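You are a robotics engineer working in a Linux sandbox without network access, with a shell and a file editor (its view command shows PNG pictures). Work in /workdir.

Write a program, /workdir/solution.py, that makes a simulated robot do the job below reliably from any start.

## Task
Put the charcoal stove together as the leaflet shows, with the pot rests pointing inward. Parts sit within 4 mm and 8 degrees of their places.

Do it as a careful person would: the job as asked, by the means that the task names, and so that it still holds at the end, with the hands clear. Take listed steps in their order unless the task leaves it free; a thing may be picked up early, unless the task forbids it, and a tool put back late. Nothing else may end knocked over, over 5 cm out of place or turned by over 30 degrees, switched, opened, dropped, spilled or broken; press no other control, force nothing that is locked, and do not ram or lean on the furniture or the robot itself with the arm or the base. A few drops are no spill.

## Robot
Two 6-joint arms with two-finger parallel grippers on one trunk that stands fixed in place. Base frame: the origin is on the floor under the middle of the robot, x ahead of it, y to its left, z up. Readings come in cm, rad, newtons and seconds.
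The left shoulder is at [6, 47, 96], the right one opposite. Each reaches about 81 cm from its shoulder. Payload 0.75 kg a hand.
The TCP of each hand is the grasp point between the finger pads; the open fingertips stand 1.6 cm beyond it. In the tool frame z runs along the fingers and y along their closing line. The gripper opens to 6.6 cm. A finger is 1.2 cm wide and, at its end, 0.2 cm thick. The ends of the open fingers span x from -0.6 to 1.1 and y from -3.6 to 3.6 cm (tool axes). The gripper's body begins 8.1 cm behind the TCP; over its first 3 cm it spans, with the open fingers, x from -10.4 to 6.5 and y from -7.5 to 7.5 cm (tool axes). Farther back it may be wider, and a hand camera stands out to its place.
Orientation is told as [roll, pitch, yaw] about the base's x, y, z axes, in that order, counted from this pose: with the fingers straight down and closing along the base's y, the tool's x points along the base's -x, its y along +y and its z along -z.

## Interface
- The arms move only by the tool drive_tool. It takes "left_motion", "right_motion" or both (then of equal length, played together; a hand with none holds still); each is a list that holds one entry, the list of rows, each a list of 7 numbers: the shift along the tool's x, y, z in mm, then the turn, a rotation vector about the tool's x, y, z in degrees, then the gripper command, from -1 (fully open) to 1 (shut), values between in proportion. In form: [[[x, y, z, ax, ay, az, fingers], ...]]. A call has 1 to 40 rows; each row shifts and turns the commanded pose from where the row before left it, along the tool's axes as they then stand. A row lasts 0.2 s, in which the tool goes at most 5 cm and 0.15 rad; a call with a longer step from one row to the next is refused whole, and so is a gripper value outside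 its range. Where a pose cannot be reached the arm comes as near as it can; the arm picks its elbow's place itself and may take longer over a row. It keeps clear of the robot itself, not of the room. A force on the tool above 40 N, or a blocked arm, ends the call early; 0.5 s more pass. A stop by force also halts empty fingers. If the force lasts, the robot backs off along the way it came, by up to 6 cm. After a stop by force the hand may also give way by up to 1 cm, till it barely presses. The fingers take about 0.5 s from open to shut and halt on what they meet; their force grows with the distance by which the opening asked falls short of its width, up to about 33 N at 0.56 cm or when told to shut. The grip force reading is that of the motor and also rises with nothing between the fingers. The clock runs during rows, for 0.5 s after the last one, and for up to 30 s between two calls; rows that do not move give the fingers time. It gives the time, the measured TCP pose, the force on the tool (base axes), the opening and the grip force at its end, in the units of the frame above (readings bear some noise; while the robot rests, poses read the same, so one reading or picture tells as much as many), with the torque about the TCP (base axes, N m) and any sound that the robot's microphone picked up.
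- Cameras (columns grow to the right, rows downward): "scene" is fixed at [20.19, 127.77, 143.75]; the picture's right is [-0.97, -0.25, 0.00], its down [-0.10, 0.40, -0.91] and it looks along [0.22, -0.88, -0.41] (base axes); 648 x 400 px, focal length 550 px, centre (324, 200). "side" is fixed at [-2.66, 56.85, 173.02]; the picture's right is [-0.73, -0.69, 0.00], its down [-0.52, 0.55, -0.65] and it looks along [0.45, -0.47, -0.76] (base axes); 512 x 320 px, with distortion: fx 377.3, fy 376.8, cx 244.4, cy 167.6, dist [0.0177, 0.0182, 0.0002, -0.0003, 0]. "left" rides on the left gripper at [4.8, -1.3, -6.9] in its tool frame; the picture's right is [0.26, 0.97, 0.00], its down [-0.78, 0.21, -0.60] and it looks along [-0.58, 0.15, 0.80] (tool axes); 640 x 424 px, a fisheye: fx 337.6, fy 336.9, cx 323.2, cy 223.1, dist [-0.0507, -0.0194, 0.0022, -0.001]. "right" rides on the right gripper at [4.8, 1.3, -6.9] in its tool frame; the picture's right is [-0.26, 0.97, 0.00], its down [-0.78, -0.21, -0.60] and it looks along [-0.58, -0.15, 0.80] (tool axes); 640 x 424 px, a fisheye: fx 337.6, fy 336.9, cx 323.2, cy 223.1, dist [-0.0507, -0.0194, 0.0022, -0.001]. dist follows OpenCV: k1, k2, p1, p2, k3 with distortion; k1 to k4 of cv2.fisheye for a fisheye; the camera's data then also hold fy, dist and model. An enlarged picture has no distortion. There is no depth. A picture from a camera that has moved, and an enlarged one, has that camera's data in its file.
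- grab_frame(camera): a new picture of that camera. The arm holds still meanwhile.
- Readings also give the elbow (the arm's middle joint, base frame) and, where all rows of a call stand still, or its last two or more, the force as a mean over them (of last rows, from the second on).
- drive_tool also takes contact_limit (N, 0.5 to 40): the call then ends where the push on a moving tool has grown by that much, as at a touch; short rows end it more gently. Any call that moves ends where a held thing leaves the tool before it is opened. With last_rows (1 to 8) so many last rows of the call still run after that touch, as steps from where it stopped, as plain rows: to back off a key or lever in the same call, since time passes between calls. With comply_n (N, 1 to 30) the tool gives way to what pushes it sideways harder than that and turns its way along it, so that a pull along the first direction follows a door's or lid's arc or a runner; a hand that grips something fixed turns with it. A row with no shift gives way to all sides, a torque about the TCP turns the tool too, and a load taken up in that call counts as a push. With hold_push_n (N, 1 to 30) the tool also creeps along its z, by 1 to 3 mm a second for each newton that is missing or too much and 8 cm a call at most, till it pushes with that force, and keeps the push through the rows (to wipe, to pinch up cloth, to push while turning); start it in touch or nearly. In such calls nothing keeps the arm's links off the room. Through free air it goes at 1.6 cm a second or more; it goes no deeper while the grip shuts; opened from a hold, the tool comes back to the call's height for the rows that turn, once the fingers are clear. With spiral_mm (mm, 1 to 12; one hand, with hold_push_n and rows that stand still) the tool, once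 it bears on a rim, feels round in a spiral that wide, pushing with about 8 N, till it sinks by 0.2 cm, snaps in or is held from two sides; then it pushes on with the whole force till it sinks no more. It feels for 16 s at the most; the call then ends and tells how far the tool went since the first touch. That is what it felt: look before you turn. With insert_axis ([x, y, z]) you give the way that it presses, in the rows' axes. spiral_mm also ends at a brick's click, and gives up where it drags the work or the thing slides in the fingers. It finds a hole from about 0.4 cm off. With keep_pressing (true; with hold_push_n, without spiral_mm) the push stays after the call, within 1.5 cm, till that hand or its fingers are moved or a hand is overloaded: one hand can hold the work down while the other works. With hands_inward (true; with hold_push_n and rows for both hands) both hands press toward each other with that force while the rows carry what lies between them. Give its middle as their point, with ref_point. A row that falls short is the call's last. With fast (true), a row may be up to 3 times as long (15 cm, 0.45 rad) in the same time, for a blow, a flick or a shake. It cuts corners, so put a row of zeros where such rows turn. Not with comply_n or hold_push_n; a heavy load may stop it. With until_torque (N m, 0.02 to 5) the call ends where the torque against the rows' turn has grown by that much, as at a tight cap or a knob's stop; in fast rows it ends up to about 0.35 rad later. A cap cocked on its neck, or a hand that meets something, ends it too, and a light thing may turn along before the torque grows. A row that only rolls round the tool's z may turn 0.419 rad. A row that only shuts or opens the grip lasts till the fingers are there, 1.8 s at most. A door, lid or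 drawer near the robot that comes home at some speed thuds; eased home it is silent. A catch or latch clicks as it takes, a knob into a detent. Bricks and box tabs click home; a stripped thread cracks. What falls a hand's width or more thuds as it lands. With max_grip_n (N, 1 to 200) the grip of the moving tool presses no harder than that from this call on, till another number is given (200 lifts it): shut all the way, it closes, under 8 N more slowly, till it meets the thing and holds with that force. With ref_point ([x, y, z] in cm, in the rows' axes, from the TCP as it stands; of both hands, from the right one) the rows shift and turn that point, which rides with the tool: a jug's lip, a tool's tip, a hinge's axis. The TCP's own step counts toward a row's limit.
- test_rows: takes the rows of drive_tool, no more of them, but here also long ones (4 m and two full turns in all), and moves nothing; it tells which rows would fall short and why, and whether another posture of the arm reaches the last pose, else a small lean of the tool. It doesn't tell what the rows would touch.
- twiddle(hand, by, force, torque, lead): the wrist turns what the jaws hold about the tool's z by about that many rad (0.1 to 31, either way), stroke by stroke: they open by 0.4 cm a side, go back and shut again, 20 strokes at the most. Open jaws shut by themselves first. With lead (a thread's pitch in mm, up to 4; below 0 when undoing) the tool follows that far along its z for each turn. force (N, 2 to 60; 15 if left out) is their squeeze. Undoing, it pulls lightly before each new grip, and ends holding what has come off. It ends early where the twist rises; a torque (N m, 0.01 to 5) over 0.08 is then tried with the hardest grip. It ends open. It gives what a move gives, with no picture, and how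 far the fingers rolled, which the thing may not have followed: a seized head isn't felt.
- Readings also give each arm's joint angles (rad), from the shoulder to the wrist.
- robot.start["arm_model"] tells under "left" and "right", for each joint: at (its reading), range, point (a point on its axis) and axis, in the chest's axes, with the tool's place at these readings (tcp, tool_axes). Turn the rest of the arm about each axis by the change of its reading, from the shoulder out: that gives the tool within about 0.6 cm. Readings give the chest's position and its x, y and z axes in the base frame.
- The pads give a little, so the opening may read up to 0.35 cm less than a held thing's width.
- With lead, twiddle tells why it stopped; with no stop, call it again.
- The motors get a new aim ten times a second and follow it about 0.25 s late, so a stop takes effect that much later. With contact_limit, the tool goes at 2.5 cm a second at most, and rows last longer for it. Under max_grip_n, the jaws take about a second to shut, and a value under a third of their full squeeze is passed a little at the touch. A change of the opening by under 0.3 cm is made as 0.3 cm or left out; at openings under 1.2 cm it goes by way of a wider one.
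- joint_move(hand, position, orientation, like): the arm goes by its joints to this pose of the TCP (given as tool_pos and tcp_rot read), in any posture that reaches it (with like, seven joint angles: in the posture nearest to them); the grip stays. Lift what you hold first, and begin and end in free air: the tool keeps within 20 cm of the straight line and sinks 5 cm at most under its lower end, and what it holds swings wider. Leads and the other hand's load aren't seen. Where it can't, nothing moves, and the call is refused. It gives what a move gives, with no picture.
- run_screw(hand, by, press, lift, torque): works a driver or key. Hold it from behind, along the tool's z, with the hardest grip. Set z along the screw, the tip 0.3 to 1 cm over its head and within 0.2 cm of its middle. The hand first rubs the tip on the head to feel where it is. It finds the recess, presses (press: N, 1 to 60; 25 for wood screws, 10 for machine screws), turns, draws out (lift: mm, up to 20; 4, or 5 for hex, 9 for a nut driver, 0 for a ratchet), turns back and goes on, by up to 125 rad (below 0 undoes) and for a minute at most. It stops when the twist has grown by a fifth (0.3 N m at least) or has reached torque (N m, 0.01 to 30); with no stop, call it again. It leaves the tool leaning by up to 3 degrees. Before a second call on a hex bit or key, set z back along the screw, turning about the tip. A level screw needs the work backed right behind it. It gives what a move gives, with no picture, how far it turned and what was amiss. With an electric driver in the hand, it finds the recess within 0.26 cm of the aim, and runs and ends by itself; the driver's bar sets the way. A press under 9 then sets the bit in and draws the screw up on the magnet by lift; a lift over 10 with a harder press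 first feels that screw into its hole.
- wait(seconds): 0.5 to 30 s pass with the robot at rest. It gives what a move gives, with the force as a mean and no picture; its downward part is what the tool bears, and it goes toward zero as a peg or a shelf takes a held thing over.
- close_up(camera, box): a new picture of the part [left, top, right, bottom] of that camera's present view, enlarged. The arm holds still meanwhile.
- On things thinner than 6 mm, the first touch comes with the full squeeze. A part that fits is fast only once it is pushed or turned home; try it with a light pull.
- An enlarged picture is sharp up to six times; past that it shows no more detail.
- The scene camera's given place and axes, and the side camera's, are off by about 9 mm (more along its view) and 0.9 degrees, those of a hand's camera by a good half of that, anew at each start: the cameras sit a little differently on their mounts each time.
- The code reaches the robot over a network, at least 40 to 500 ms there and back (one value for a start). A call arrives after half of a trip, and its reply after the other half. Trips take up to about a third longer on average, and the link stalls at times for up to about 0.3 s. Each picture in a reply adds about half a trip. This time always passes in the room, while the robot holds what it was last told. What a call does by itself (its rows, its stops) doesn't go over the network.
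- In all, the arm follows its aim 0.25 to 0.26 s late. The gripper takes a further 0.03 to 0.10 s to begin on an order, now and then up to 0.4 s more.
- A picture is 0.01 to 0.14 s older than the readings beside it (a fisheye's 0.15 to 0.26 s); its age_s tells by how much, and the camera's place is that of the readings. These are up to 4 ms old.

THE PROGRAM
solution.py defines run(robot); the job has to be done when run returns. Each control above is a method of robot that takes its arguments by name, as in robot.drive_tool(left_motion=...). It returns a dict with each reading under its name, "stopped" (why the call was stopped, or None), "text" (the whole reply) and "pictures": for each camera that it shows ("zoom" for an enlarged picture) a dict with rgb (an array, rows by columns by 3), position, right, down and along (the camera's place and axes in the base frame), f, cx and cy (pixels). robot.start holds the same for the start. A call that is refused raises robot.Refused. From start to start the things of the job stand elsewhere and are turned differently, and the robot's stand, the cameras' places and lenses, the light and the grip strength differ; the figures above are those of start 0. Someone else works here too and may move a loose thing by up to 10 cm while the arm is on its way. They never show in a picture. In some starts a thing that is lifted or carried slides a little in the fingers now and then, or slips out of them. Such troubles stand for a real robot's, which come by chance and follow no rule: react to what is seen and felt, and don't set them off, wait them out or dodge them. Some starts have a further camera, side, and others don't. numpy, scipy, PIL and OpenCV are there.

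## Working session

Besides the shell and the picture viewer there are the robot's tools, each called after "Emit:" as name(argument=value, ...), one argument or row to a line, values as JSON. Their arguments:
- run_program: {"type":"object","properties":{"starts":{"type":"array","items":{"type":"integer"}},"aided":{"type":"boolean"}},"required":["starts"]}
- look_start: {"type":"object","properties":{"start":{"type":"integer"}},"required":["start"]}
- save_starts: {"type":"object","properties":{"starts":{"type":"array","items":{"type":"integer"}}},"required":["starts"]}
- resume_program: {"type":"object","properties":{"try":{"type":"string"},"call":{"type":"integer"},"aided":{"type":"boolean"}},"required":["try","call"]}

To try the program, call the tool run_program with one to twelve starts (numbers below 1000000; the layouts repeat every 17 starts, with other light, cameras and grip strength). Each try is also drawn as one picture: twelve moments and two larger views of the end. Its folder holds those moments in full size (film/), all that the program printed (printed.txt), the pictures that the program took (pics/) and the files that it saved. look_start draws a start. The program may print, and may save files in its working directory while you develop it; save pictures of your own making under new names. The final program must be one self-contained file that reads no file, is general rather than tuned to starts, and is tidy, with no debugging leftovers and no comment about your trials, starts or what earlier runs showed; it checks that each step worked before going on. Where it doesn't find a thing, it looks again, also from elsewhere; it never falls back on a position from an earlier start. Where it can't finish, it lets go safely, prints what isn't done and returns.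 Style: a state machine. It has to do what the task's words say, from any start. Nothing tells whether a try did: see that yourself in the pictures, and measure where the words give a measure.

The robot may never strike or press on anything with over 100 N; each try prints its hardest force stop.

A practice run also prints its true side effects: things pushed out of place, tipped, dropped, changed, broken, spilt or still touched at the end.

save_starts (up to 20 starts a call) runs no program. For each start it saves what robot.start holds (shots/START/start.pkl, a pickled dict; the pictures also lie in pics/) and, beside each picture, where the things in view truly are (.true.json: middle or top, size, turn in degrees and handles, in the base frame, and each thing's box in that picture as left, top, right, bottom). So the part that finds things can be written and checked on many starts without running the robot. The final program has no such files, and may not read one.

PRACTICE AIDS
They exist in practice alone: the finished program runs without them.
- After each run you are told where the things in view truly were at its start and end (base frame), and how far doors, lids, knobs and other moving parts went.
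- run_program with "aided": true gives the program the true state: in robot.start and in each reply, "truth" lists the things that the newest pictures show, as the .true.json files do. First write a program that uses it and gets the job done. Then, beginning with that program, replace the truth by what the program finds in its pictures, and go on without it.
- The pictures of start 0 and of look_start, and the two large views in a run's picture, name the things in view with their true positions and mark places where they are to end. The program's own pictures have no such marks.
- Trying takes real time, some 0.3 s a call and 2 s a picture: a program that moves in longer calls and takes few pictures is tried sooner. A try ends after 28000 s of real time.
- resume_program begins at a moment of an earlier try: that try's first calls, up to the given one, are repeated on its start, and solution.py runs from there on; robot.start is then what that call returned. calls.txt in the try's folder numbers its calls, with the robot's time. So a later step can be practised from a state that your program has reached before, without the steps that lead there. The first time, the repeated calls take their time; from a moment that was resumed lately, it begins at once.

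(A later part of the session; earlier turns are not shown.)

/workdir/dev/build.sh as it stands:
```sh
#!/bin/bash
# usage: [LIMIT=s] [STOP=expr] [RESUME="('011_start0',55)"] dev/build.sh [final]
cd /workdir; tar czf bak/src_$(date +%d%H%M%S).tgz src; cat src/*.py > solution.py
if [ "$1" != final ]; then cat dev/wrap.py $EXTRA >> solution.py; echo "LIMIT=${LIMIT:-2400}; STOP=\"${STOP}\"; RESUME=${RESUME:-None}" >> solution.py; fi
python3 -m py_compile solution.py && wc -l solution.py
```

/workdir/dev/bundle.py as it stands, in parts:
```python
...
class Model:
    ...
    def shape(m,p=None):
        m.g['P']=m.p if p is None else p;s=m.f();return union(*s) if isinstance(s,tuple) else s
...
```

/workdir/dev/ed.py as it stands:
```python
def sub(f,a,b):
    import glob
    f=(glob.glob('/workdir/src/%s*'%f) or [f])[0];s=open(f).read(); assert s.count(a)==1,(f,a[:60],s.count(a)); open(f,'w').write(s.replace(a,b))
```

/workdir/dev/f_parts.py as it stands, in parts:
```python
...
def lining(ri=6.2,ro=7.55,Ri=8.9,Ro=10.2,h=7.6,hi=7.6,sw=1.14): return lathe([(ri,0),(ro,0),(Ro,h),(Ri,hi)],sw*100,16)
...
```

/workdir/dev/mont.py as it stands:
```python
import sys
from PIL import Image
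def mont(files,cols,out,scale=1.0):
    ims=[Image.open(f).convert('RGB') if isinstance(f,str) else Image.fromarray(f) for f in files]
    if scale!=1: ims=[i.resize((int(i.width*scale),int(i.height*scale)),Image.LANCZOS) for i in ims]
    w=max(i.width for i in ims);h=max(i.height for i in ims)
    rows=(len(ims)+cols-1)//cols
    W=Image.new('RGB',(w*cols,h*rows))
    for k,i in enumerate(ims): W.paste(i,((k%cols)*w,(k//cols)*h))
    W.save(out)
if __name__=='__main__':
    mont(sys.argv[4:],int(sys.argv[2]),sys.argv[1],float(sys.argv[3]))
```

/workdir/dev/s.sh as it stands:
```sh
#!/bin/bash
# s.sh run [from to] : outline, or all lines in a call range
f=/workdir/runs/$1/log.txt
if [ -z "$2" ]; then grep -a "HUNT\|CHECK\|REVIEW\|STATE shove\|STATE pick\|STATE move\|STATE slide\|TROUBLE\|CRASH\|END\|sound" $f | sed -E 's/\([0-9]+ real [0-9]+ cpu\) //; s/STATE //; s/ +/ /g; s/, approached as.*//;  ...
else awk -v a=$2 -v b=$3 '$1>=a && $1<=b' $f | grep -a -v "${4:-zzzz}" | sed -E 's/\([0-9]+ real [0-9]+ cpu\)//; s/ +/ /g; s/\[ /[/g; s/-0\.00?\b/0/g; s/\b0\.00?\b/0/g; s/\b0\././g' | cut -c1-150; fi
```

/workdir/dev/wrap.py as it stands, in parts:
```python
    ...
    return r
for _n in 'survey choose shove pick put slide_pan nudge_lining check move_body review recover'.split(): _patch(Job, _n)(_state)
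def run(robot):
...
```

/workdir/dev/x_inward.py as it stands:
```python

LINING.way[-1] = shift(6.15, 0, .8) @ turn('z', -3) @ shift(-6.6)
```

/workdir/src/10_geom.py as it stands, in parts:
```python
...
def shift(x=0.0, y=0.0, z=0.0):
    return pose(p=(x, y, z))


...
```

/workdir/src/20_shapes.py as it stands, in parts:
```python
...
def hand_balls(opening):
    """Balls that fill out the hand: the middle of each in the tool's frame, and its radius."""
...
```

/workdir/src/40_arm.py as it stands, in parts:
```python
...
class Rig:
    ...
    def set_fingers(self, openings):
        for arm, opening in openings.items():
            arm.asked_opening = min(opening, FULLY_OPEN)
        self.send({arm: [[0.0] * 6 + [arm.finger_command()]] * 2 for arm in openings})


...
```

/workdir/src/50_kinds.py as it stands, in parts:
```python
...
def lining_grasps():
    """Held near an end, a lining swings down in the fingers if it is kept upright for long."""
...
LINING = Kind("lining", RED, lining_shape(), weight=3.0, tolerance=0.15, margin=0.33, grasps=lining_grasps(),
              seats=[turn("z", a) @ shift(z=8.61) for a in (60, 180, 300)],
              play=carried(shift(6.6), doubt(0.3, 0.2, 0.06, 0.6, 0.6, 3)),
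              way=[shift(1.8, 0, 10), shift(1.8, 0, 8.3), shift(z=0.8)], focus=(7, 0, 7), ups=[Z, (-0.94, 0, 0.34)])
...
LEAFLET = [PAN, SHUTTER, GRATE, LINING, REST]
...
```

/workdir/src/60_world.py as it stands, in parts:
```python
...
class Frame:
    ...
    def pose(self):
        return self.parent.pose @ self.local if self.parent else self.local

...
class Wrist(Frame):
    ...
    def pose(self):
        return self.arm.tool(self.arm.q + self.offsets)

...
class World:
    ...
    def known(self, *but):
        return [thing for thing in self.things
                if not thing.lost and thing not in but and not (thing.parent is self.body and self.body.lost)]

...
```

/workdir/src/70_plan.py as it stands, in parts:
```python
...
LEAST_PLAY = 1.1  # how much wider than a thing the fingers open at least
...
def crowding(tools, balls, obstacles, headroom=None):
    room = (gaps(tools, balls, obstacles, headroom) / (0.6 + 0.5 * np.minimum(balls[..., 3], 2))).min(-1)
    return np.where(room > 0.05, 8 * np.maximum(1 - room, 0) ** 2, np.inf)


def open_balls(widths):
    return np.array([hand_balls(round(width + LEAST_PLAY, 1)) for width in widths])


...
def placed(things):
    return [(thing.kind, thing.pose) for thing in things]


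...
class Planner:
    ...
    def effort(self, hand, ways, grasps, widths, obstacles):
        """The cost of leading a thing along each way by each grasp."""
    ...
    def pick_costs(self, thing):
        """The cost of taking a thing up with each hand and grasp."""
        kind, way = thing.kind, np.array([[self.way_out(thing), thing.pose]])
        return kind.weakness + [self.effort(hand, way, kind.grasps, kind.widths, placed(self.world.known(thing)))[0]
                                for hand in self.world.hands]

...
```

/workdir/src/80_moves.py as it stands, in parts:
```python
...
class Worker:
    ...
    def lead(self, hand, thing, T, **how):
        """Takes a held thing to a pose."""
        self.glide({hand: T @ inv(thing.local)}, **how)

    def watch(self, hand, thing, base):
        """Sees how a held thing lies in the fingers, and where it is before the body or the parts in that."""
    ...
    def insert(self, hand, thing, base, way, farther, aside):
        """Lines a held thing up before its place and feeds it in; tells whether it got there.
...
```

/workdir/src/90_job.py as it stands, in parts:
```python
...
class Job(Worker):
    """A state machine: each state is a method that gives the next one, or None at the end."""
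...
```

```bash
cd /workdir && dev/s.sh 036_start42 566 612 "move r\|see r body" | cut -c1-130; grep -a -B4 "TROUBLE the grip" runs/036_start19/log.txt runs/036_start42/log.txt | grep -a "fingers\|off" | cut -c18-100
```

```text
566 870s see r lining True [.82] [.05 .02 .02|0 0 .3] 
566 870s CHECK lining None [.12 -.30 .08|.1 .2 -2.1]
566 870s CHECK lining 0 [-.31 -.46 .14|.2 .5 -9.5]
566 870s CHECK lining 1 [-.34 -.60 .12|.2 .1 -9.5]
566 870s STATE choose 
566 870s STATE pick lining right to body [3. -5. 13.] cost 8.6 at [42.7 -7.9 86.4] tilt 36 [9.2 -1.6 7.4]
567 872s fingers [('r', 4.02, 3.98, .1)]
569 877s see r lining True [.77] [.01 -.03 .16|0 0 .1] 
571 879s see r lining True [.74] [.02 0 .03|.1 .1 0] 
571 879s off beside .53 short -.16
573 880s see r lining True [.76] [-.02 -.01 .01|0 0 0] 
573 880s off beside .09 short -.05
575 882s see r lining True [.77] [0 0 0|0 0 0] 
575 882s off beside .06 short -.02
576 888s fingers [('r', 0, 2.16, 22.5)]
576 888s TROUBLE the grip has missed
576 888s STATE recover 
577 889s fingers [('r', 3.26, 3.26, .1)]
578 891s STATE check 
580 894s fingers [('r', 6.6, 6.56, .2)]
581 894s see r shutter's stand True [.8] [.01 0 .01|0 0 -.1] 
581 894s see r pot rests' stand True [.82] [-.02 -.02 -.02|0 0 0] 
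583 896s see r lining True [.8] [.02 .01 .03|-.1 0 -.3] 
583 896s see r shutter's stand True [.82] [-.12 -.01 -.06|-.1 .1 .2] 
583 896s CHECK lining None [.13 -.30 .09|.1 .3 -2.2]
583 896s STATE choose 
583 896s STATE pick lining right to body [3. -5. 13.] cost 8.8 at [42.7 -7.9 86.4] tilt 29 [9.6 -.7 8.1]
584 900s fingers [('r', 4.02, 4.06, .1)]
586 902s see r lining True [.76] [.04 .02 .10|0 0 -.2] 
588 904s see r lining True [.75] [0 .02 .05|.1 .1 -.1] 
588 904s off beside .04 short -.10
590 905s see r lining True [.79] [-.01 .02 -.01|.1 .1 0] 
590 905s off beside .07 short .06
591 907s fingers [('r', 0, 1.64, 22.4)]
593 909s see r lining True [.75] [.12 .07 .03|.5 .5 .2] grip[.18 .14 -.08|.6 .6 -.2]
593 909s STATE put 
595 911s see r lining True [.78] [.01 .01 0|.1 .1 .1] grip[.19 .15 -.08|.7 .7 -.3]
597 912s see r lining True [.78] [0 .02 .01|.1 0 .1] grip[.21 .16 -.08|.8 .7 -.4]
597 912s off beside .10 short .60
599 914s see r lining True [.78] [0 0 0|0 0 0] grip[.21 .16 -.09|.8 .7 -.4]
599 914s off beside .27 short -.28
601 915s see r lining True [.78] [0 .01 0|.1 0 0] grip[.21 .16 -.09|.8 .8 -.4]
601 915s off beside .04 short -.10
603 917s see r lining True [.78] [0 0 0|0 0 0] grip[.22 .16 -.09|.8 .8 -.4]
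603 917s off beside .03 short .02
605 918s see r lining True [.78] [0 .01 .01|.1 0 0] grip[.22 .16 -.10|.8 .8 -.5]
605 918s off beside .23 short -.07
607 920s see r lining True [.78] [0 .01 .01|.1 0 0] grip[.23 .16 -.11|.9 1.0 -.5]
607 920s off beside .18 short .13
609 922s see r lining True [.78] [0 .01 0|0 0 0] grip[.23 .17 -.11|.9 1.0 -.5]
609 922s off beside .19 short -.11
611 923s see r lining True [.77] [.01 .04 -.01|-.1 -.1 -.3] grip[.26 .17 -.09|.7 1.0 -.2]
611 923s off beside .56 short .36
log.txt-335 557s    off beside 0.06 short 0.00
log.txt-336 563s   fingers [('l', 0.0, 2.25, 21.2)]
log.txt-387 675s    off beside 0.05 short 0.00
log.txt-388 681s   fingers [('l', 0.0, 2.23, 20.8)]
log.txt-408 719s    off beside 0.08 short 0.13
log.txt-409 726s   fingers [('r', 0.0, 2.23, 20.6)]
log.txt-427 753s    off beside 0.06 short -0.02
log.txt-428 760s   fingers [('r', 0.0, 2.25, 21.3)]
log.txt-443 792s    off beside 0.08 short -0.07
log.txt-444 798s   fingers [('l', 0.0, 2.2, 21.7)]
log.txt-575 882s    off beside 0.06 short -0.02
log.txt-576 888s   fingers [('r', 0.0, 2.16, 22.5)]
log.txt-756 1087s    off beside 0.13 short -0.04
log.txt-757 1093s   fingers [('r', 0.0, 2.48, 22.8)]
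```

```bash
cd /workdir && ls -lt bak | head -5; mkdir -p /tmp/old && tar xzf bak/src_01130530.tgz -C /tmp/old && grep -c "centre_lining" /tmp/old/src/90_job.py && grep -n "repeat_cost" /tmp/old/src/*.py | head -4; diff -r /tmp/old/src src | grep -c '^[<>]'
```

```text
total 1312
-rw-r--r-- 1 agent agent  38907 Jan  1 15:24 src_01152413.tgz
-rw-r--r-- 1 agent agent  39008 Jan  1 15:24 src_01152401.tgz
drwxr-xr-x 2 agent agent   4096 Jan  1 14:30 src_026
-rw-r--r-- 1 agent agent  38546 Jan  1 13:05 src_01130530.tgz
2
/tmp/old/src/70_plan.py:84:def repeat_cost(grasps, tried):
/tmp/old/src/70_plan.py:158:            start = self.pick_costs(thing) + repeat_cost(grasps, avoid)
/tmp/old/src/90_job.py:157:        costs = hold.weakness + hold.blindness + repeat_cost(hold.grasps, self.tried_grasps) + [
66
```

```bash
cd /workdir && cp /tmp/old/src/*.py src/ && sed -i 's/nudge_lining/centre_lining/' dev/wrap.py && cat > dev/t.py <<'E'
from ed import sub
sub('50','way=[shift(z=0.4), shift(z=0.05)])','way=[shift(0.35, 0, 1.5), shift(0.05, 0, 0.05)])')
sub('50','margin=0.26, grasps=lining_grasps()','margin=0.3, grasps=lining_grasps()')
sub('90','''        """Lifts a lining that stands a little off its place by a hair, and sets it right."""''','''        """Lifts a lining that stands a little off its place, or has caught before a rib, and sets it right."""''')
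sub('90','''        try:
            self.insert(hand, lining, body, seat @ BRIM.way, 0, 0)
''','''        hand.arm.load = LINING.weight
        try:
            self.lead(hand, lining, shift(z=1.8) @ lining.pose, speed=4)
            self.watch(hand, lining, body)
            self.insert(hand, lining, body, seat @ BRIM.way, 0, 0)
''')
sub('80','''        opening = min((width + play for play in (2.4, 1.7, LEAST_PLAY)), key=lambda opening: crowding(
            thing.pose @ grasp, hand_balls(round(opening, 1)), obstacles, self.world.headroom) - 0.1 * opening)
        self.rig.set_fingers({hand.arm: opening})
''','''        openings = width + np.array([LEAST_PLAY, 1.7, 2.4])
        costs = crowding(thing.pose @ grasp, finger_balls(openings), obstacles, self.world.headroom)
        self.rig.set_fingers({hand.arm: openings[np.argmin(np.maximum.accumulate(costs) - 0.1 * openings)]})
''')
E
dev/py t.py; grep -n "open_balls" src/*.py
```

```text
src/70_plan.py:29:def open_balls(widths):
src/70_plan.py:109:        cost[way, grasp] += crowding(tools[way, grasp], open_balls(widths)[grasp, None], obstacles,
src/70_plan.py:169:            low = crowding(kind.lies[:, None] @ grasps, open_balls(widths), [], lambda points: points[..., 2])
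src/75_station.py:14:    cost = crowding(tools, open_balls(kind.widths)[:, None], fitted).max(-1) + kind.blindness
src/75_station.py:44:        cost += np.max([crowding(way[0] @ grasps @ blend(shift(), STAND_OFF, t), open_balls(BODY.widths),
```

```bash
cd /workdir && cat > dev/t.py <<'E'
from ed import sub
sub('70','''def open_balls(widths):
    return np.array([hand_balls(round(width + LEAST_PLAY, 1)) for width in widths])''','''def open_balls(widths, play=LEAST_PLAY):
    return np.array([hand_balls(round(width + play, 1)) for width in widths])''')
sub('80','finger_balls(openings)','open_balls(openings, 0)')
sub('70','''        return kind.weakness + [self.effort(hand, way, kind.grasps, kind.widths, placed(self.world.known(thing)))[0]
                                for hand in self.world.hands]
''','''        obstacles = placed(self.world.known(thing))
        shutting = crowding(thing.pose @ kind.grasps, open_balls(kind.widths, 0), obstacles)
        return kind.weakness + shutting + [self.effort(hand, way, kind.grasps, kind.widths, obstacles)[0]
                                           for hand in self.world.hands]
''')
E
dev/py t.py; cat > dev/t.py <<'E'
from lib import *
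for run,n in [('036_start42',566),('036_start42',749),('036_start42',278),('036_start33',278),('036_start33',377)]:
    with open(f'/workdir/runs/{run}/state_{n}.pkl','rb') as f:
        class U(pickle.Unpickler):
            def persistent_load(s,i): return eval(i)
        name,d=U(f).load()
    J=Job.__new__(Job);J.__dict__.update(d);W=J.world
    for th in W.things:
        if th.kind in LEAFLET and (th.seat is None):
            ob=placed(W.known(th));sh=crowding(th.pose@th.kind.grasps,open_balls(th.kind.widths,0),ob)
            c=J.planner.pick_costs(th);h,g=divmod(c.argmin(),c.shape[1])
            print(run,n,th.kind.name,th.parent is W.body,'%.1f'%c.min(),'shut %.1f'%sh[g],'weak %.1f'%th.kind.weakness[g],'old %.1f'%np.nanmin(c-sh))
E
dev/py t.py 2>&1 | grep -v Warn | head -40; LIMIT=3600 STOP="state=='pick' and p.thing.kind is REST and p.base is W.body" EXTRA=dev/x_inward.py dev/build.sh
```

```text
  print(run,n,th.kind.name,th.parent is W.body,'%.1f'%c.min(),'shut %.1f'%sh[g],'weak %.1f'%th.kind.weakness[g],'old %.1f'%np.nanmin(c-sh))
036_start42 566 lining True 12.5 shut 3.9 weak 6.0 old 8.2
036_start42 566 pot rest False 0.4 shut 0.0 weak 0.3 old 0.4
036_start42 566 pot rest False 0.4 shut 0.0 weak 0.3 old 0.4
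036_start42 566 pot rest False 0.4 shut 0.0 weak 0.3 old 0.4
036_start42 749 lining True 16.0 shut 3.6 weak 6.0 old 12.3
036_start42 749 pot rest False 0.4 shut 0.0 weak 0.3 old 0.4
036_start42 749 pot rest False 0.4 shut 0.0 weak 0.3 old 0.4
036_start42 749 pot rest False 0.4 shut 0.0 weak 0.3 old 0.4
036_start42 278 lining False 0.4 shut 0.0 weak 0.0 old 0.4
036_start42 278 lining True 8.0 shut 0.5 weak 1.6 old 7.4
036_start42 278 lining False 0.4 shut 0.0 weak 0.1 old 0.4
036_start42 278 pot rest False 0.4 shut 0.0 weak 0.3 old 0.4
036_start42 278 pot rest False 0.4 shut 0.0 weak 0.3 old 0.4
036_start42 278 pot rest False 0.4 shut 0.0 weak 0.3 old 0.4
036_start33 278 lining False 0.6 shut 0.0 weak 0.1 old 0.6
036_start33 278 lining False 0.2 shut 0.0 weak 0.0 old 0.2
036_start33 278 lining True 13.2 shut 0.2 weak 6.0 old 13.0
036_start33 278 pot rest False 0.4 shut 0.0 weak 0.3 old 0.4
036_start33 278 pot rest False 0.4 shut 0.0 weak 0.3 old 0.4
036_start33 278 pot rest False 0.5 shut 0.0 weak 0.3 old 0.5
036_start33 377 lining False 0.7 shut 0.0 weak 0.1 old 0.7
036_start33 377 lining True 8.7 shut 1.2 weak 0.8 old 7.4
036_start33 377 pot rest False 0.4 shut 0.0 weak 0.3 old 0.4
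036_start33 377 pot rest False 0.4 shut 0.0 weak 0.3 old 0.4
036_start33 377 pot rest False 0.5 shut 0.0 weak 0.3 old 0.5
2554 solution.py
```

Emit:
run_program(
  starts=[53,42,19,33],
  aided=true,
)

```text
start 53: the program ran to its end; ended at 552 s after 370 calls; force stops 0; side effects: none; picture: runs/037_start53/film.png
truly, at the start (base frame, cm): ash pan middle [36.7, -26.6, 75.2], turned -77.0 degrees; air shutter middle [42.0, -40.0, 78.9], turned -90.0 degrees; cast grate middle [38.2, 13.1, 75.2], turned -49.0 degrees; clay lining middle [64.2, 14.3, 77.8], turned -88.0 degrees; clay lining middle [61.5, 34.3, 77.8], turned 72.0 degrees; clay lining middle [37.8, 36.0, 77.8], turned -1.0 degrees; pot rest middle [58.4, -29.0, 78.5], turned 0.0 degrees; pot rest middle [58.4, -35.0, 78.5], turned 0.0 degrees; pot rest middle [58.4, -41.0, 78.5], turned 0.0 degrees; stove body middle [58.5, -5.0, 81.3], turned -90.0 degrees
truly, at the end (base frame, cm): ash pan middle [34.1, -3.0, 77.4], turned -135.0 degrees; air shutter middle [30.4, 0.4, 79.9], turned -134.0 degrees; cast grate middle [39.4, -8.3, 83.2], turned 45.0 degrees; clay lining middle [37.7, -14.8, 86.4], turned -104.0 degrees; clay lining middle [34.7, -3.6, 86.4], turned 135.0 degrees; clay lining middle [45.6, -6.6, 86.4], turned 15.0 degrees; pot rest middle [58.4, -29.0, 78.5], turned 0.0 degrees; pot rest middle [58.4, -35.0, 78.5], turned 0.0 degrees; pot rest middle [58.4, -41.0, 78.5], turned 0.0 degrees
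Not fitted: pot rest, pot rest, pot rest

start 42: the program ran to its end; ended at 1161 s after 683 calls; force stops 0; side effects: none; picture: runs/037_start42/film.png
truly, at the start (base frame, cm): ash pan middle [63.6, -27.6, 75.2], turned -4.0 degrees; air shutter middle [37.0, -35.0, 78.9], turned -90.0 degrees; cast grate middle [30.2, 4.9, 75.2], turned 84.0 degrees; clay lining middle [67.1, 21.6, 77.8], turned -110.0 degrees; clay lining middle [62.9, 38.2, 77.8], turned -65.0 degrees; clay lining middle [35.6, 30.6, 77.8], turned 90.0 degrees; pot rest middle [53.4, -24.0, 78.5], turned 0.0 degrees; pot rest middle [53.4, -30.0, 78.5], turned 0.0 degrees; pot rest middle [53.4, -36.0, 78.5], turned 0.0 degrees; stove body middle [53.5, 0.0, 81.3], turned -90.0 degrees
truly, at the end (base frame, cm): ash pan middle [30.5, -0.6, 77.4], turned -136.0 degrees; air shutter middle [27.2, 3.1, 79.9], turned 44.0 degrees; cast grate middle [42.7, -39.2, 75.5], turned -27.0 degrees; clay lining middle [67.1, 21.6, 77.8], turned -110.0 degrees; clay lining middle [62.9, 38.2, 77.8], turned -65.0 degrees; clay lining middle [35.6, 30.6, 77.8], turned 90.0 degrees; pot rest middle [53.4, -24.0, 78.5], turned 0.0 degrees; pot rest middle [53.4, -30.0, 78.5], turned 0.0 degrees; pot rest middle [53.4, -36.0, 78.5], turned 0.0 degrees
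Trouble: stopped in row 39 (right hand): the held thing left the tool; the commanded pose is now the measured one
Trouble: the grip has missed
Trouble: the grip has missed
Trouble: the grip has missed
Trouble: the grip has missed
Trouble: the grip has missed
Trouble: the grip has missed
Trouble: the grip has missed
Trouble: the grip has missed
Trouble: the grip has missed
Trouble: the grip has missed
Trouble: the grip has missed
Trouble: the grip has missed
Trouble: the grip has missed
Trouble: the grip has missed
Trouble: the grip has missed
Trouble: the grip has missed
Trouble: the grip has missed
Trouble: the grip has missed
Trouble: the grip has missed
Trouble: the grip has missed
Trouble: the grip has missed
Trouble: the grip has missed
Trouble: the grip has missed
Not fitted: grate, lining, lining, lining, pot rest, pot rest, pot rest

start 19: the program ran to its end; ended at 982 s after 647 calls; force stops 0; side effects: none; picture: runs/037_start19/film.png
truly, at the start (base frame, cm): ash pan middle [36.7, -26.6, 75.2], turned -77.0 degrees; air shutter middle [42.0, -40.0, 78.9], turned -90.0 degrees; cast grate middle [38.2, 13.1, 75.2], turned -49.0 degrees; clay lining middle [64.2, 14.3, 77.8], turned -88.0 degrees; clay lining middle [61.5, 34.3, 77.8], turned 72.0 degrees; clay lining middle [37.8, 36.0, 77.8], turned -1.0 degrees; pot rest middle [58.4, -29.0, 78.5], turned 0.0 degrees; pot rest middle [58.4, -35.0, 78.5], turned 0.0 degrees; pot rest middle [58.4, -41.0, 78.5], turned 0.0 degrees; stove body middle [58.5, -5.0, 81.3], turned -90.0 degrees
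truly, at the end (base frame, cm): ash pan middle [34.0, -2.8, 77.4], turned -135.0 degrees; air shutter middle [30.4, 0.7, 79.9], turned -136.0 degrees; cast grate middle [39.1, -8.2, 83.2], turned 44.0 degrees; clay lining middle [37.6, -14.5, 86.4], turned -105.0 degrees; clay lining middle [45.2, -6.4, 86.4], turned 13.0 degrees; clay lining middle [34.5, -3.4, 86.4], turned 133.0 degrees; pot rest middle [58.4, -29.0, 78.5], turned 0.0 degrees; pot rest middle [58.4, -35.0, 78.5], turned 0.0 degrees; pot rest middle [58.4, -41.0, 78.5], turned 0.0 degrees
Trouble: the lining isn't where it was
Trouble: the lining doesn't go in
Not fitted: pot rest, pot rest, pot rest

start 33: the program ran to its end; ended at 723 s after 528 calls; force stops 0; side effects: none; picture: runs/037_start33/film.png
truly, at the start (base frame, cm): ash pan middle [38.5, -9.5, 75.2], turned 6.0 degrees; air shutter middle [42.0, -30.0, 78.9], turned -90.0 degrees; cast grate middle [35.8, 14.4, 75.2], turned 142.0 degrees; clay lining middle [67.8, 26.9, 77.8], turned -92.0 degrees; clay lining middle [60.0, 37.8, 77.8], turned -84.0 degrees; clay lining middle [46.6, 56.1, 77.8], turned 22.0 degrees; pot rest middle [58.4, -19.0, 78.5], turned 0.0 degrees; pot rest middle [58.4, -25.0, 78.5], turned 0.0 degrees; pot rest middle [58.4, -31.0, 78.5], turned 0.0 degrees; stove body middle [58.5, 5.0, 81.3], turned -90.0 degrees
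truly, at the end (base frame, cm): ash pan middle [33.2, -11.2, 77.4], turned -63.0 degrees; air shutter middle [28.7, -13.3, 79.9], turned -63.0 degrees; cast grate middle [39.8, -7.9, 83.2], turned 117.0 degrees; clay lining middle [45.4, -11.3, 86.4], turned -33.0 degrees; clay lining middle [34.0, -10.8, 86.4], turned -154.0 degrees; clay lining middle [40.3, -1.3, 86.4], turned 87.0 degrees; pot rest middle [58.4, -19.0, 78.5], turned 0.0 degrees; pot rest middle [58.4, -25.0, 78.5], turned 0.0 degrees; pot rest middle [58.4, -31.0, 78.5], turned 0.0 degrees
Not fitted: pot rest, pot rest, pot rest
```

```bash
cd /workdir && for s in 53 19 33; do echo == $s; grep -a "STATE centre\|lining.*cost\|CHECK lining\|TROUBLE" runs/037_start$s/log.txt | sed -E 's/\([0-9]+ real [0-9]+ cpu\) //; s/STATE //; s/ +/ /g' | cut -c1-90; done; dev/s.sh 037_start42 | sed -n 5,22p; grep -a -B1 "TROUBLE the grip" runs/037_start42/log.txt | grep -a fingers | head -8; cat dev/pp.py
```

```text
== 53
187 285s pick lining left to body [-6. 0. 13.] cost 1.5 at [61.9 34.2 77.8] tilt 25 [ 9.4 
221 335s CHECK lining None [-0.64 -0.17 0.04|-0.2 0.2 -7.3]
221 335s centre_lining (280 real 30 cpu)
246 361s CHECK lining 1 [-0.10 -0.15 0.04|-0.2 0.2 -0.4]
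246 361s pick lining left to body [ 3. 5. 13.] cost 5.8 at [38.3 36. 77.8] tilt 62 [9.4 0.
291 432s CHECK lining 1 [-0.04 -0.17 0.09|-0.1 0.1 -0.4]
291 432s CHECK lining 0 [-0.06 -0.02 0.05|0.3 0.2 -0.8]
291 432s pick lining left to body [ 3. -5. 13.] cost 8.7 at [64.7 14. 77.7] tilt 62 [ 8.2 
342 510s CHECK lining 1 [-0.02 -0.19 0.10|-0.1 0.2 -1.1]
342 510s CHECK lining 0 [-0.06 -0.03 0.06|0.1 -0.0 -0.9]
342 510s CHECK lining None [-0.57 0.00 0.02|0.1 0.3 -5.4]
342 510s centre_lining (435 real 44 cpu)
369 544s CHECK lining 1 [-0.05 -0.21 0.14|-0.1 0.1 -0.8]
369 544s CHECK lining 0 [-0.05 -0.06 0.08|0.4 0.0 -0.7]
369 544s CHECK lining 2 [0.08 0.09 0.03|-0.3 0.4 -0.3]
== 19
189 324s pick lining left to body [-6. 0. 13.] cost 1.5 at [61.9 34.2 77.8] tilt 25 [ 9.4 
192 339s TROUBLE the lining isn't where it was
203 360s pick lining left to body [-6. 0. 13.] cost 1.5 at [38.3 35.9 77.8] tilt 25 [ 9.4 
245 437s CHECK lining None [-0.64 -0.21 0.12|0.0 0.1 -8.1]
245 437s centre_lining (359 real 38 cpu)
275 482s CHECK lining 1 [-0.06 -0.06 0.03|-0.2 0.1 -1.0]
275 482s pick lining left to body [ 3. 5. 13.] cost 6.2 at [68.9 33.2 77.8] tilt 62 [9.4 0
435 676s TROUBLE the lining doesn't go in
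541 816s CHECK lining None [0.23 0.23 0.11|0.2 -0.1 3.0]
541 816s CHECK lining 0 [-0.17 0.10 0.03|-0.1 0.3 -1.3]
541 816s centre_lining (817 real 66 cpu)
575 867s CHECK lining 1 [-0.06 0.05 0.03|0.1 -0.1 -0.2]
575 867s CHECK lining 0 [-0.23 0.11 0.03|-0.2 0.2 -1.5]
575 867s pick lining left to body [ 3. -5. 13.] cost 8.4 at [64.6 14.1 77.8] tilt 62 [ 8.2
614 928s CHECK lining 1 [0.05 -0.02 0.06|-0.0 -0.1 -1.7]
614 928s CHECK lining 0 [-0.20 0.12 0.07|-0.4 0.1 -1.2]
614 928s CHECK lining None [-0.55 0.01 0.03|0.4 -0.0 -5.1]
614 928s centre_lining (908 real 71 cpu)
646 976s CHECK lining 1 [0.06 -0.07 0.08|-0.1 0.0 -1.7]
646 976s CHECK lining 0 [-0.21 0.09 0.08|-0.3 0.2 -1.4]
646 976s CHECK lining 2 [-0.02 0.23 0.04|-0.1 -0.0 0.4]
== 33
247 353s pick lining left to body [ 3. 5. 13.] cost 2.1 at [47.4 56.2 77.8] tilt 21 [9.5 0
286 415s CHECK lining None [-0.52 0.01 0.02|0.0 0.3 -4.9]
286 415s centre_lining (349 real 34 cpu)
313 442s CHECK lining 0 [0.07 -0.19 0.01|0.1 0.3 -1.6]
313 442s pick lining left to body [-6. 0. 13.] cost 2.8 at [60.7 37.7 77.9] tilt 36 [ 8.9 
364 503s CHECK lining None [-0.63 -0.06 0.02|0.3 -0.0 -5.8]
364 503s CHECK lining 0 [0.03 -0.21 0.03|0.1 0.3 -1.9]
364 503s centre_lining (438 real 41 cpu)
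394 541s CHECK lining 1 [-0.17 0.01 0.04|-0.1 0.0 0.5]
394 541s CHECK lining None [0.09 -0.31 0.05|-0.0 0.3 -1.6]
394 541s centre_lining (476 real 43 cpu)
424 579s CHECK lining 1 [-0.16 0.01 0.06|0.3 -0.1 0.5]
424 579s CHECK lining 0 [0.02 -0.09 0.01|-0.1 0.3 0.2]
424 579s pick lining left to BENCH [38. 10. 4.] cost 15.9 at [68.4 26.7 77.9] tilt 36 [ 8.
447 612s pick lining right to body [ 3. -5. 13.] cost 4.3 at [38.5 10.7 77.9] tilt 25 [ 8.
494 681s CHECK lining None [-0.52 0.07 0.03|0.3 0.1 -4.3]
494 681s CHECK lining 1 [-0.07 -0.01 0.06|0.1 0.1 -0.3]
494 681s CHECK lining 0 [0.07 -0.13 0.06|-0.3 0.3 0.3]
494 681s centre_lining (593 real 51 cpu)
527 718s CHECK lining 2 [-0.07 0.24 0.03|-0.1 -0.1 0.8]
527 718s CHECK lining 1 [-0.02 -0.01 0.09|0.1 -0.1 -0.8]
527 718s CHECK lining 0 [0.08 -0.12 0.10|-0.3 0.3 -0.0]
58 121s HUNT grate [ 43. -40. 77.] 6 5.2[0.8 0.83 0.8 0.77]@[ 42.6 -39.9 77.1]/11
58 121s pick ash pan right to BENCH [ 58. -54. 1.] cost 15.4 at [ 63.3 -28.2 75.3] tilt 0 [1.4 3.7 2.7]
85 165s pick ash pan right to body [-12. 0. 4.] cost 0.3 at [ 57.9 -53.8 75.3] tilt 20 [-4.4 3.7 2.7]
120 207s CHECK ash pan None [-4.81 -0.13 -0.01|0.0 -0.1 -0.1]
120 207s slide_pan (173 real 36 cpu)
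148 242s CHECK ash pan 0 [0.02 -0.04 -0.00|-0.1 -0.0 0.4]
148 242s pick shutter right to body [-13. 0. 6.] cost 0.4 at [ 36.5 -35.4 79. ] tilt 16 [0. 0. 7.8]
208 310s CHECK shutter 0 [-0.04 -0.14 0.16|0.2 0.4 0.1]
208 310s move_body (266 real 40 cpu)
240 366s pick grate right to body [0. 0. 9.] cost 0.0 at [ 42.7 -39.7 77.1] tilt 11 [0. 0.4 2.8]
252 384s TROUBLE the grip has missed
257 390s pick grate right to body [0. 0. 9.] cost 0.0 at [ 42.7 -39.8 77. ] tilt 11 [ 0. -0.4 2.8]
265 404s TROUBLE the grip has missed
270 411s shove (337 real 44 cpu)
284 434s HUNT grate [ 45. -44. 77.] 18 5.1[0.79 0.78]@[ 42.6 -39.8 77.1]/11 3.8[0.54 0.85]@[ 17.8 -48.7 78.7]/40
288 446s HUNT grate [ 43. -40. 77.] 6 5.0[0.79 0.77 0.77 0.75]@[ 42.7 -39.8 77.1]/12
288 446s pick grate right to body [0. 0. 9.] cost 0.0 at [ 42.7 -39.8 77.1] tilt 2 [0. 0.2 2.8]
296 466s TROUBLE the grip has missed
252 384s   fingers [('r', 0.0, 0.0, 18.3)]
265 404s   fingers [('r', 0.0, 0.0, 18.3)]
296 466s   fingers [('r', 0.0, 0.0, 16.9)]
309 487s   fingers [('r', 0.0, 0.0, 18.3)]
324 509s   fingers [('r', 0.0, 0.0, 17.6)]
355 576s   fingers [('r', 0.0, 0.0, 17.7)]
370 599s   fingers [('r', 0.0, 0.0, 16.3)]
383 615s   fingers [('r', 0.0, 0.0, 18.1)]
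"""pp.py run cols scale call[:crop] ... : the run's own picture nearest to a call"""
from lib import *
import glob
run,cols,sc=sys.argv[1],int(sys.argv[2]),float(sys.argv[3]);ims=[]
fs=sorted(glob.glob(f'/workdir/runs/{run}/pics/*.png'),key=lambda f:int(f.split('/')[-1].split('_')[0]))
ns=[int(f.split('/')[-1].split('_')[0]) for f in fs]
for a in sys.argv[4:]:
    n,*crop=a.split(':');k=int(n) if n[0]=='-' else int(np.argmin(abs(np.array(ns)-int(n))))
    im=cv2.imread(fs[k])[...,::-1];im=(255*(im/255.)**.7).astype(np.uint8)
    if crop: x0,y0,x1,y1=map(int,crop[0].split(','));im=im[y0:y1,x0:x1]
    im=cv2.resize(im,None,fx=sc,fy=sc,interpolation=cv2.INTER_AREA if sc<1 else cv2.INTER_CUBIC);cv2.putText(im,fs[k].split('/')[-1][:-4],(4,16),0,.55,(255,255,0),1);ims.append(im)
mont(ims,cols,'/workdir/pics/a.png')
```

View /workdir/runs/037_start42/film.png

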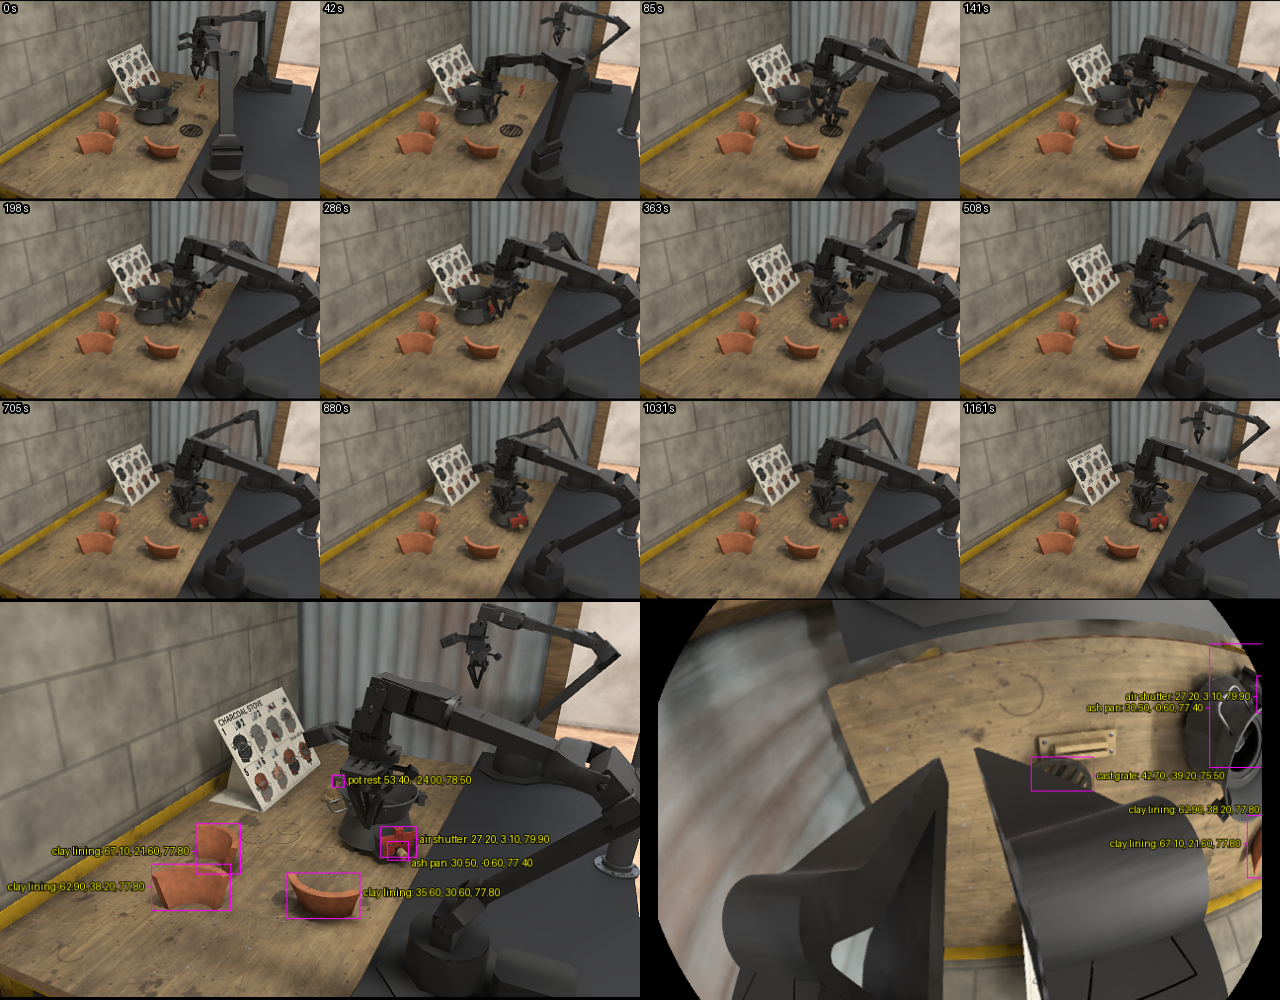

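```bash
cd /workdir && dev/s.sh 037_start42 | sed -n 1,5p; dev/py pp.py 037_start42 2 1 56 58 244 288; cat src/65_hunt.py
```

```text
33 69s pick grate right to BENCH [ 46. -52. 1.] cost 9.4 at [30.3 5. 75.1] tilt 10 [ 0. -0.2 2.8]
46 96s !! sound thud
47 97s TROUBLE stopped in row 39 (right hand): the held thing left the tool
54 109s HUNT grate [ 50. -41. 77.] 18 5.2[0.8 0.83]@[ 42.6 -39.9 77.1]/11 4.5[0.81 0.88]@[ 18.3 -34.9 79.1]/39
58 121s HUNT grate [ 43. -40. 77.] 6 5.2[0.8 0.83 0.8 0.77]@[ 42.6 -39.9 77.1]/11


# ---------------------------------------------------------------- finding a part that may lie anyhow

class Sight:
    """What one picture tells about poses of a lost thing. The sides of steel parts mirror the bench."""

    def __init__(self, world, hand, view, thing):
        self.view, self.kind, self.back = view, thing.kind, inv(hand.camera.pose)
        self.screens = world.screens(hand, thing)
        unlike = [other for other in world.known() if other.kind.colour != thing.kind.colour]
        mask, blind = world.unexplained(hand, view, thing.kind, self.screens, world.screens(hand, thing, *unlike))
        mirrored = view.dark_wood() & (thing.kind.colour == GREY)
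        self.stain, self.side_stain = (cv2.GaussianBlur(np.select([mask, blind, mirrored], values, -0.6), (0, 0), 2)
                                       for values in ([1.0, 0, -0.3], [0.6 if mirrored.any() else 1.0, 0, 0.6]))
        self.depth, explained = np.full(mask.shape, 999, np.float32), np.zeros_like(view.edge_maps[0])
        for other in world.known(thing):
            points = apply(self.back @ other.pose, other.kind.cloud)
            column, row = np.clip(np.rint(view.project(points)).astype(int), 0, view.size - 1).T
            np.minimum.at(self.depth, (row, column), norm(points, axis=1).astype(np.float32))
            trace = Trace(view, other.kind.shape, self.back @ other.pose, self.screens, 2000)
            explained[(trace.layers, *trace.pixels.astype(int).T[::-1] // 2)] = 1
        explained = ndimage.maximum_filter(explained, (3, 9, 9), mode=("wrap", "nearest", "nearest"))
        self.edges = (sum(view.edge_maps) - 0.3) * (1 - 0.9 * explained)
        self.depth = np.where(view.covered, 0, cv2.erode(self.depth, np.ones((3, 3))))

    def spot(self, points):
        """The pixels of points before the camera, and whether they are in sight."""
        pixels = self.view.project(points)
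        return pixels, norm(points, axis=-1) < self.view.read(self.depth, pixels) + 1.0

    def chance(self, places):
        """How likely the thing is to be near each place."""
        pixels, shown = self.spot(apply(self.back, places))
        return np.interp(self.view.read(self.stain, pixels) * shown, (-0.6, -0.3, 0, 0.5), (0.02, 0.08, 0.15, 1))

    def evidence(self, poses):
        """How much of the thing's colour and edges is where each of the poses would have them."""
        kind, view, poses = self.kind, self.view, (self.back @ poses).astype(np.float32)
        turned = lambda vectors: vectors.astype(np.float32) @ poses[:, :3, :3].swapaxes(1, 2)
        points, normals = turned(kind.skin[::2]) + poses[:, None, :3, 3], turned(kind.skin_normals[::2])
        pixels, shown = self.spot(points)
        colour = np.where(normals @ self.back[:3, 2] > 0.6, view.read(self.stain, pixels),
                          view.read(self.side_stain, pixels)) * shown * np.maximum(-dot(normals, unit(points)), 0)
        points, along, n1, n2 = map(turned, kind.creases)
        points += poses[:, None, :3, 3]
        pixels, shown = self.spot(points)
        run = view.project(points + 0.1 * along) - pixels
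        column, row = np.moveaxis(np.clip(pixels + 0.5, 0, view.size - 1).astype(int) // 2, -1, 0)
        faces = (dot(n1, points) < 0).astype(int) + (dot(n2, points) < 0)
        length = np.array([0, 1, 0.5])[faces] * shown * np.sqrt(1.001 - dot(along, unit(points)) ** 2)
        return 4 * (colour.mean(1) + (self.edges[layer_of(run[..., ::-1] * (1, -1)), row, column] * length).mean(1))

    def match(self, T):
        return best_match(self.view, self.kind.shape, self.back @ T, upright_doubt(self.kind, T, 0.3, 4), self.screens)


class Hunt:
    """Lets a lost thing fall onto the known ones in thought, and breeds the poses that fit the pictures best.

    There are two maps of heights to fall on: one leaves out what overhangs the bench above a ceiling.
    """
    CORNER, STEP, TRIALS = np.array([10, -84]), 0.3, 8000
    PROMISING, LIKELY = 2.6, 3.6  # worths of a find

    def __init__(self, world, thing, sights, point, reach):
        """The thing is expected within about reach of the point."""
        self.kind, self.sights, self.point, self.reach = thing.kind, sights, point, reach
        self.random = np.random.default_rng(len(sights))
        self.heights = np.full((2, 300, 560), world.bench.pose[2, 3])
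        self.ceiling, self.niches = world.bench.pose[2, 3] + 7, world.niches(thing)
        for other in world.known(thing):
            points = apply(other.pose, other.kind.cloud)
            np.maximum.at(self.heights, self.cells(points, points), points[:, 2])
        self.heights[1] = self.heights.max(0)

    def cells(self, points, centres):
        cells = ((points[..., :2] - self.CORNER) / self.STEP).astype(int).clip(0, np.array(self.heights.shape[1:]) - 1)
        return (centres[..., 2] > self.ceiling).astype(int), cells[..., 0], cells[..., 1]

    def landed(self, turns, centres):
        """The poses in which the thing, turned so and with its centre over these places, just touches."""
        poses = np.tile(np.eye(4), (len(turns), 1, 1))
        poses[:, :3, :3], poses[:, :3, 3] = turns, centres - turns @ self.kind.centre
        points = ball_middles(poses, np.r_[self.kind.creases[0][::2], self.kind.points[::6]])
        poses[:, 2, 3] += (self.heights[self.cells(points, centres[:, None])] - points[..., 2]).max(1)
        return poses

    def centres(self, poses):
        return poses[:, :3, :3] @ self.kind.centre + poses[:, :3, 3]

    def evidence(self, poses):
        """What the pictures tell of poses, less how far out they are; a flat thing seldom lands on its back."""
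        capsized = (poses[:, 2, 2] < 0) & (len(self.kind.lies) == 1)
        return (np.mean([sight.evidence(poses) for sight in self.sights], axis=0) - 1.5 * capsized
                - 0.3 * self.remoteness(self.centres(poses)))

    def remoteness(self, places):
        return (norm((places - self.point)[..., :2], axis=-1) / self.reach) ** 2

    def scattered(self):
        """Resting poses, most of them where the pictures show the thing's colour."""
        spots = np.moveaxis(np.indices(self.heights.shape)[1:], 0, -1) * self.STEP + self.CORNER
        places = np.concatenate([spots, self.heights[..., None]], axis=-1)[:, ::2, ::2]
        chance = np.max([np.prod([sight.chance(places + z * Z) for sight in self.sights], axis=0)
                         for z in (0.6, 2, 4, 6)], axis=0)
        chance = ndimage.gaussian_filter(chance, np.array([0, 0.5, 0.5]) * self.kind.radius)
        chance = (chance * np.exp(-self.remoteness(places)) / (0.15 + self.remoteness(places))).ravel()
        centres = self.random.choice(places.reshape(-1, 3), self.TRIALS, p=chance / chance.sum())
        poses = self.landed(Rotation.from_quat(self.random.normal(size=(self.TRIALS, 4))).as_matrix(), centres)
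        return self.climb(poses, lambda poses: -self.centres(poses)[:, 2], np.geomspace(0.5, 0.1, 35), 0)

    def climb(self, poses, worth, angles, stride):
        """Shakes the poses, and keeps each change that adds to the worth."""
        best = worth(poses)
        for angle in angles:
            turns, steps = angle * self.random.normal(size=(2, len(poses), 3)) * self.random.random((2, len(poses), 3))
            shaken = self.landed(Rotation.from_rotvec(turns).as_matrix() @ poses[:, :3, :3],
                                 self.centres(poses) + stride * steps)
            value = worth(shaken)
            poses, best = np.where((value > best)[:, None, None], shaken, poses), np.maximum(value, best)
        return poses

    def best_distinct(self, poses, count):
        """The best poses, no two alike and not too many at one place."""
        value, marks, kept = self.evidence(poses), ball_middles(poses, self.kind.points[::25]), []
        centres = self.centres(poses)
        while len(kept) < count and np.isfinite(value.max()):
            kept.append(value.argmax())
            near = norm(centres - centres[kept[-1]], axis=1) < 7
            value[near] -= np.where(norm(marks[near] - marks[kept[-1]], axis=2).max(1) > 1.3, 1.2 / count, np.inf)
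        return poses[kept]

    def judge(self, T):
        """The merit in each picture of the thing near a pose, and the pose that the pictures agree on."""
        for _ in range(2):
            matches = [sight.match(T) for sight in self.sights]
            total, pull = inv(upright_doubt(self.kind, T, 0.5, 10)), np.zeros(6)
            for sight, match in zip(self.sights, matches):
                if match.score > 0.5:
                    weight = inv(inv(match.information + np.eye(6)) + upright_doubt(self.kind, T, 0.25, 1))
                    total, pull = total + weight, pull + weight @ to_step(inv(sight.back @ T) @ match.pose)
            T = T @ to_pose(np.linalg.solve(total, pull))
        return np.array([match.worth * min(1, match.length / (45 * self.kind.radius)) for match in matches]), T

    def finds(self):
        """The worth, the merits and the pose of the best find at each place, the best first."""
        poses = self.scattered()
        flips = Rotation.from_rotvec(np.pi * np.linalg.eigh(np.cov(self.kind.points.T))[1].T).as_matrix()
        for count, angle, rounds in ((600, 0.3, 20), (150, 0.2, 50), (40, 0.15, 80), (14, 0.1, 120)):
            poses = self.best_distinct(poses, count)
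            flipped = [self.landed(poses[:8, :3, :3] @ flip, self.centres(poses[:8])) for flip in flips]
            poses = self.climb(np.concatenate([poses, *flipped]), self.evidence,
                               np.geomspace(angle, angle / 2, rounds), 3.5)
        poses = self.best_distinct(np.array([*poses, *self.niches]), 7)
        found = sorted(((evidence + 4 * merits.mean(), merits, T) for evidence, (merits, T)
                        in zip(self.evidence(poses), map(self.judge, poses))), key=first, reverse=True)
        centres = self.centres(np.array([T for _, _, T in found]))
        return [find for k, find in enumerate(found) if (norm(centres[:k] - centres[k], axis=1) > 7).all()]
```

View /workdir/pics/a.png

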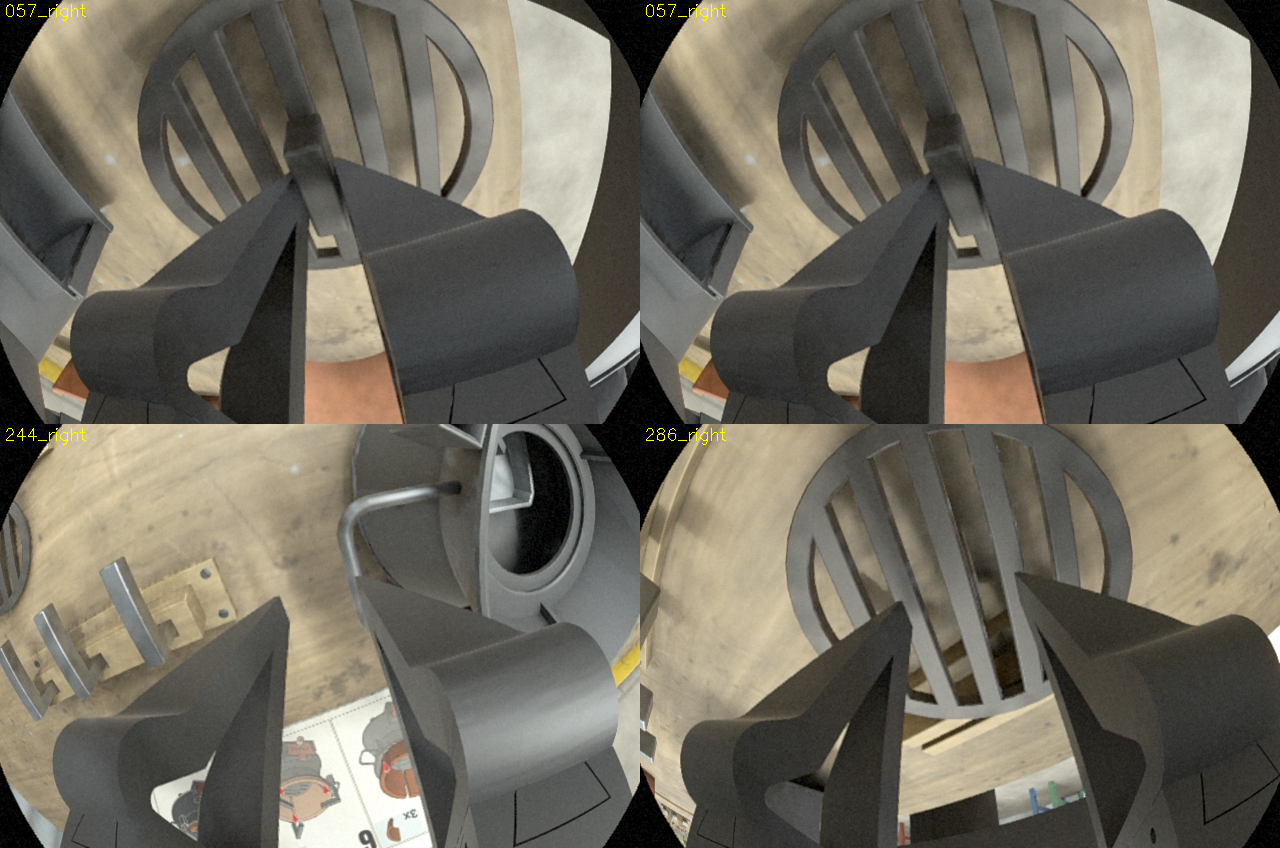

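```bash
cd /workdir && dev/build.sh final && awk 'length>120' solution.py; cp solution.py bak/final_038.py
```

```text
2458 solution.py
```

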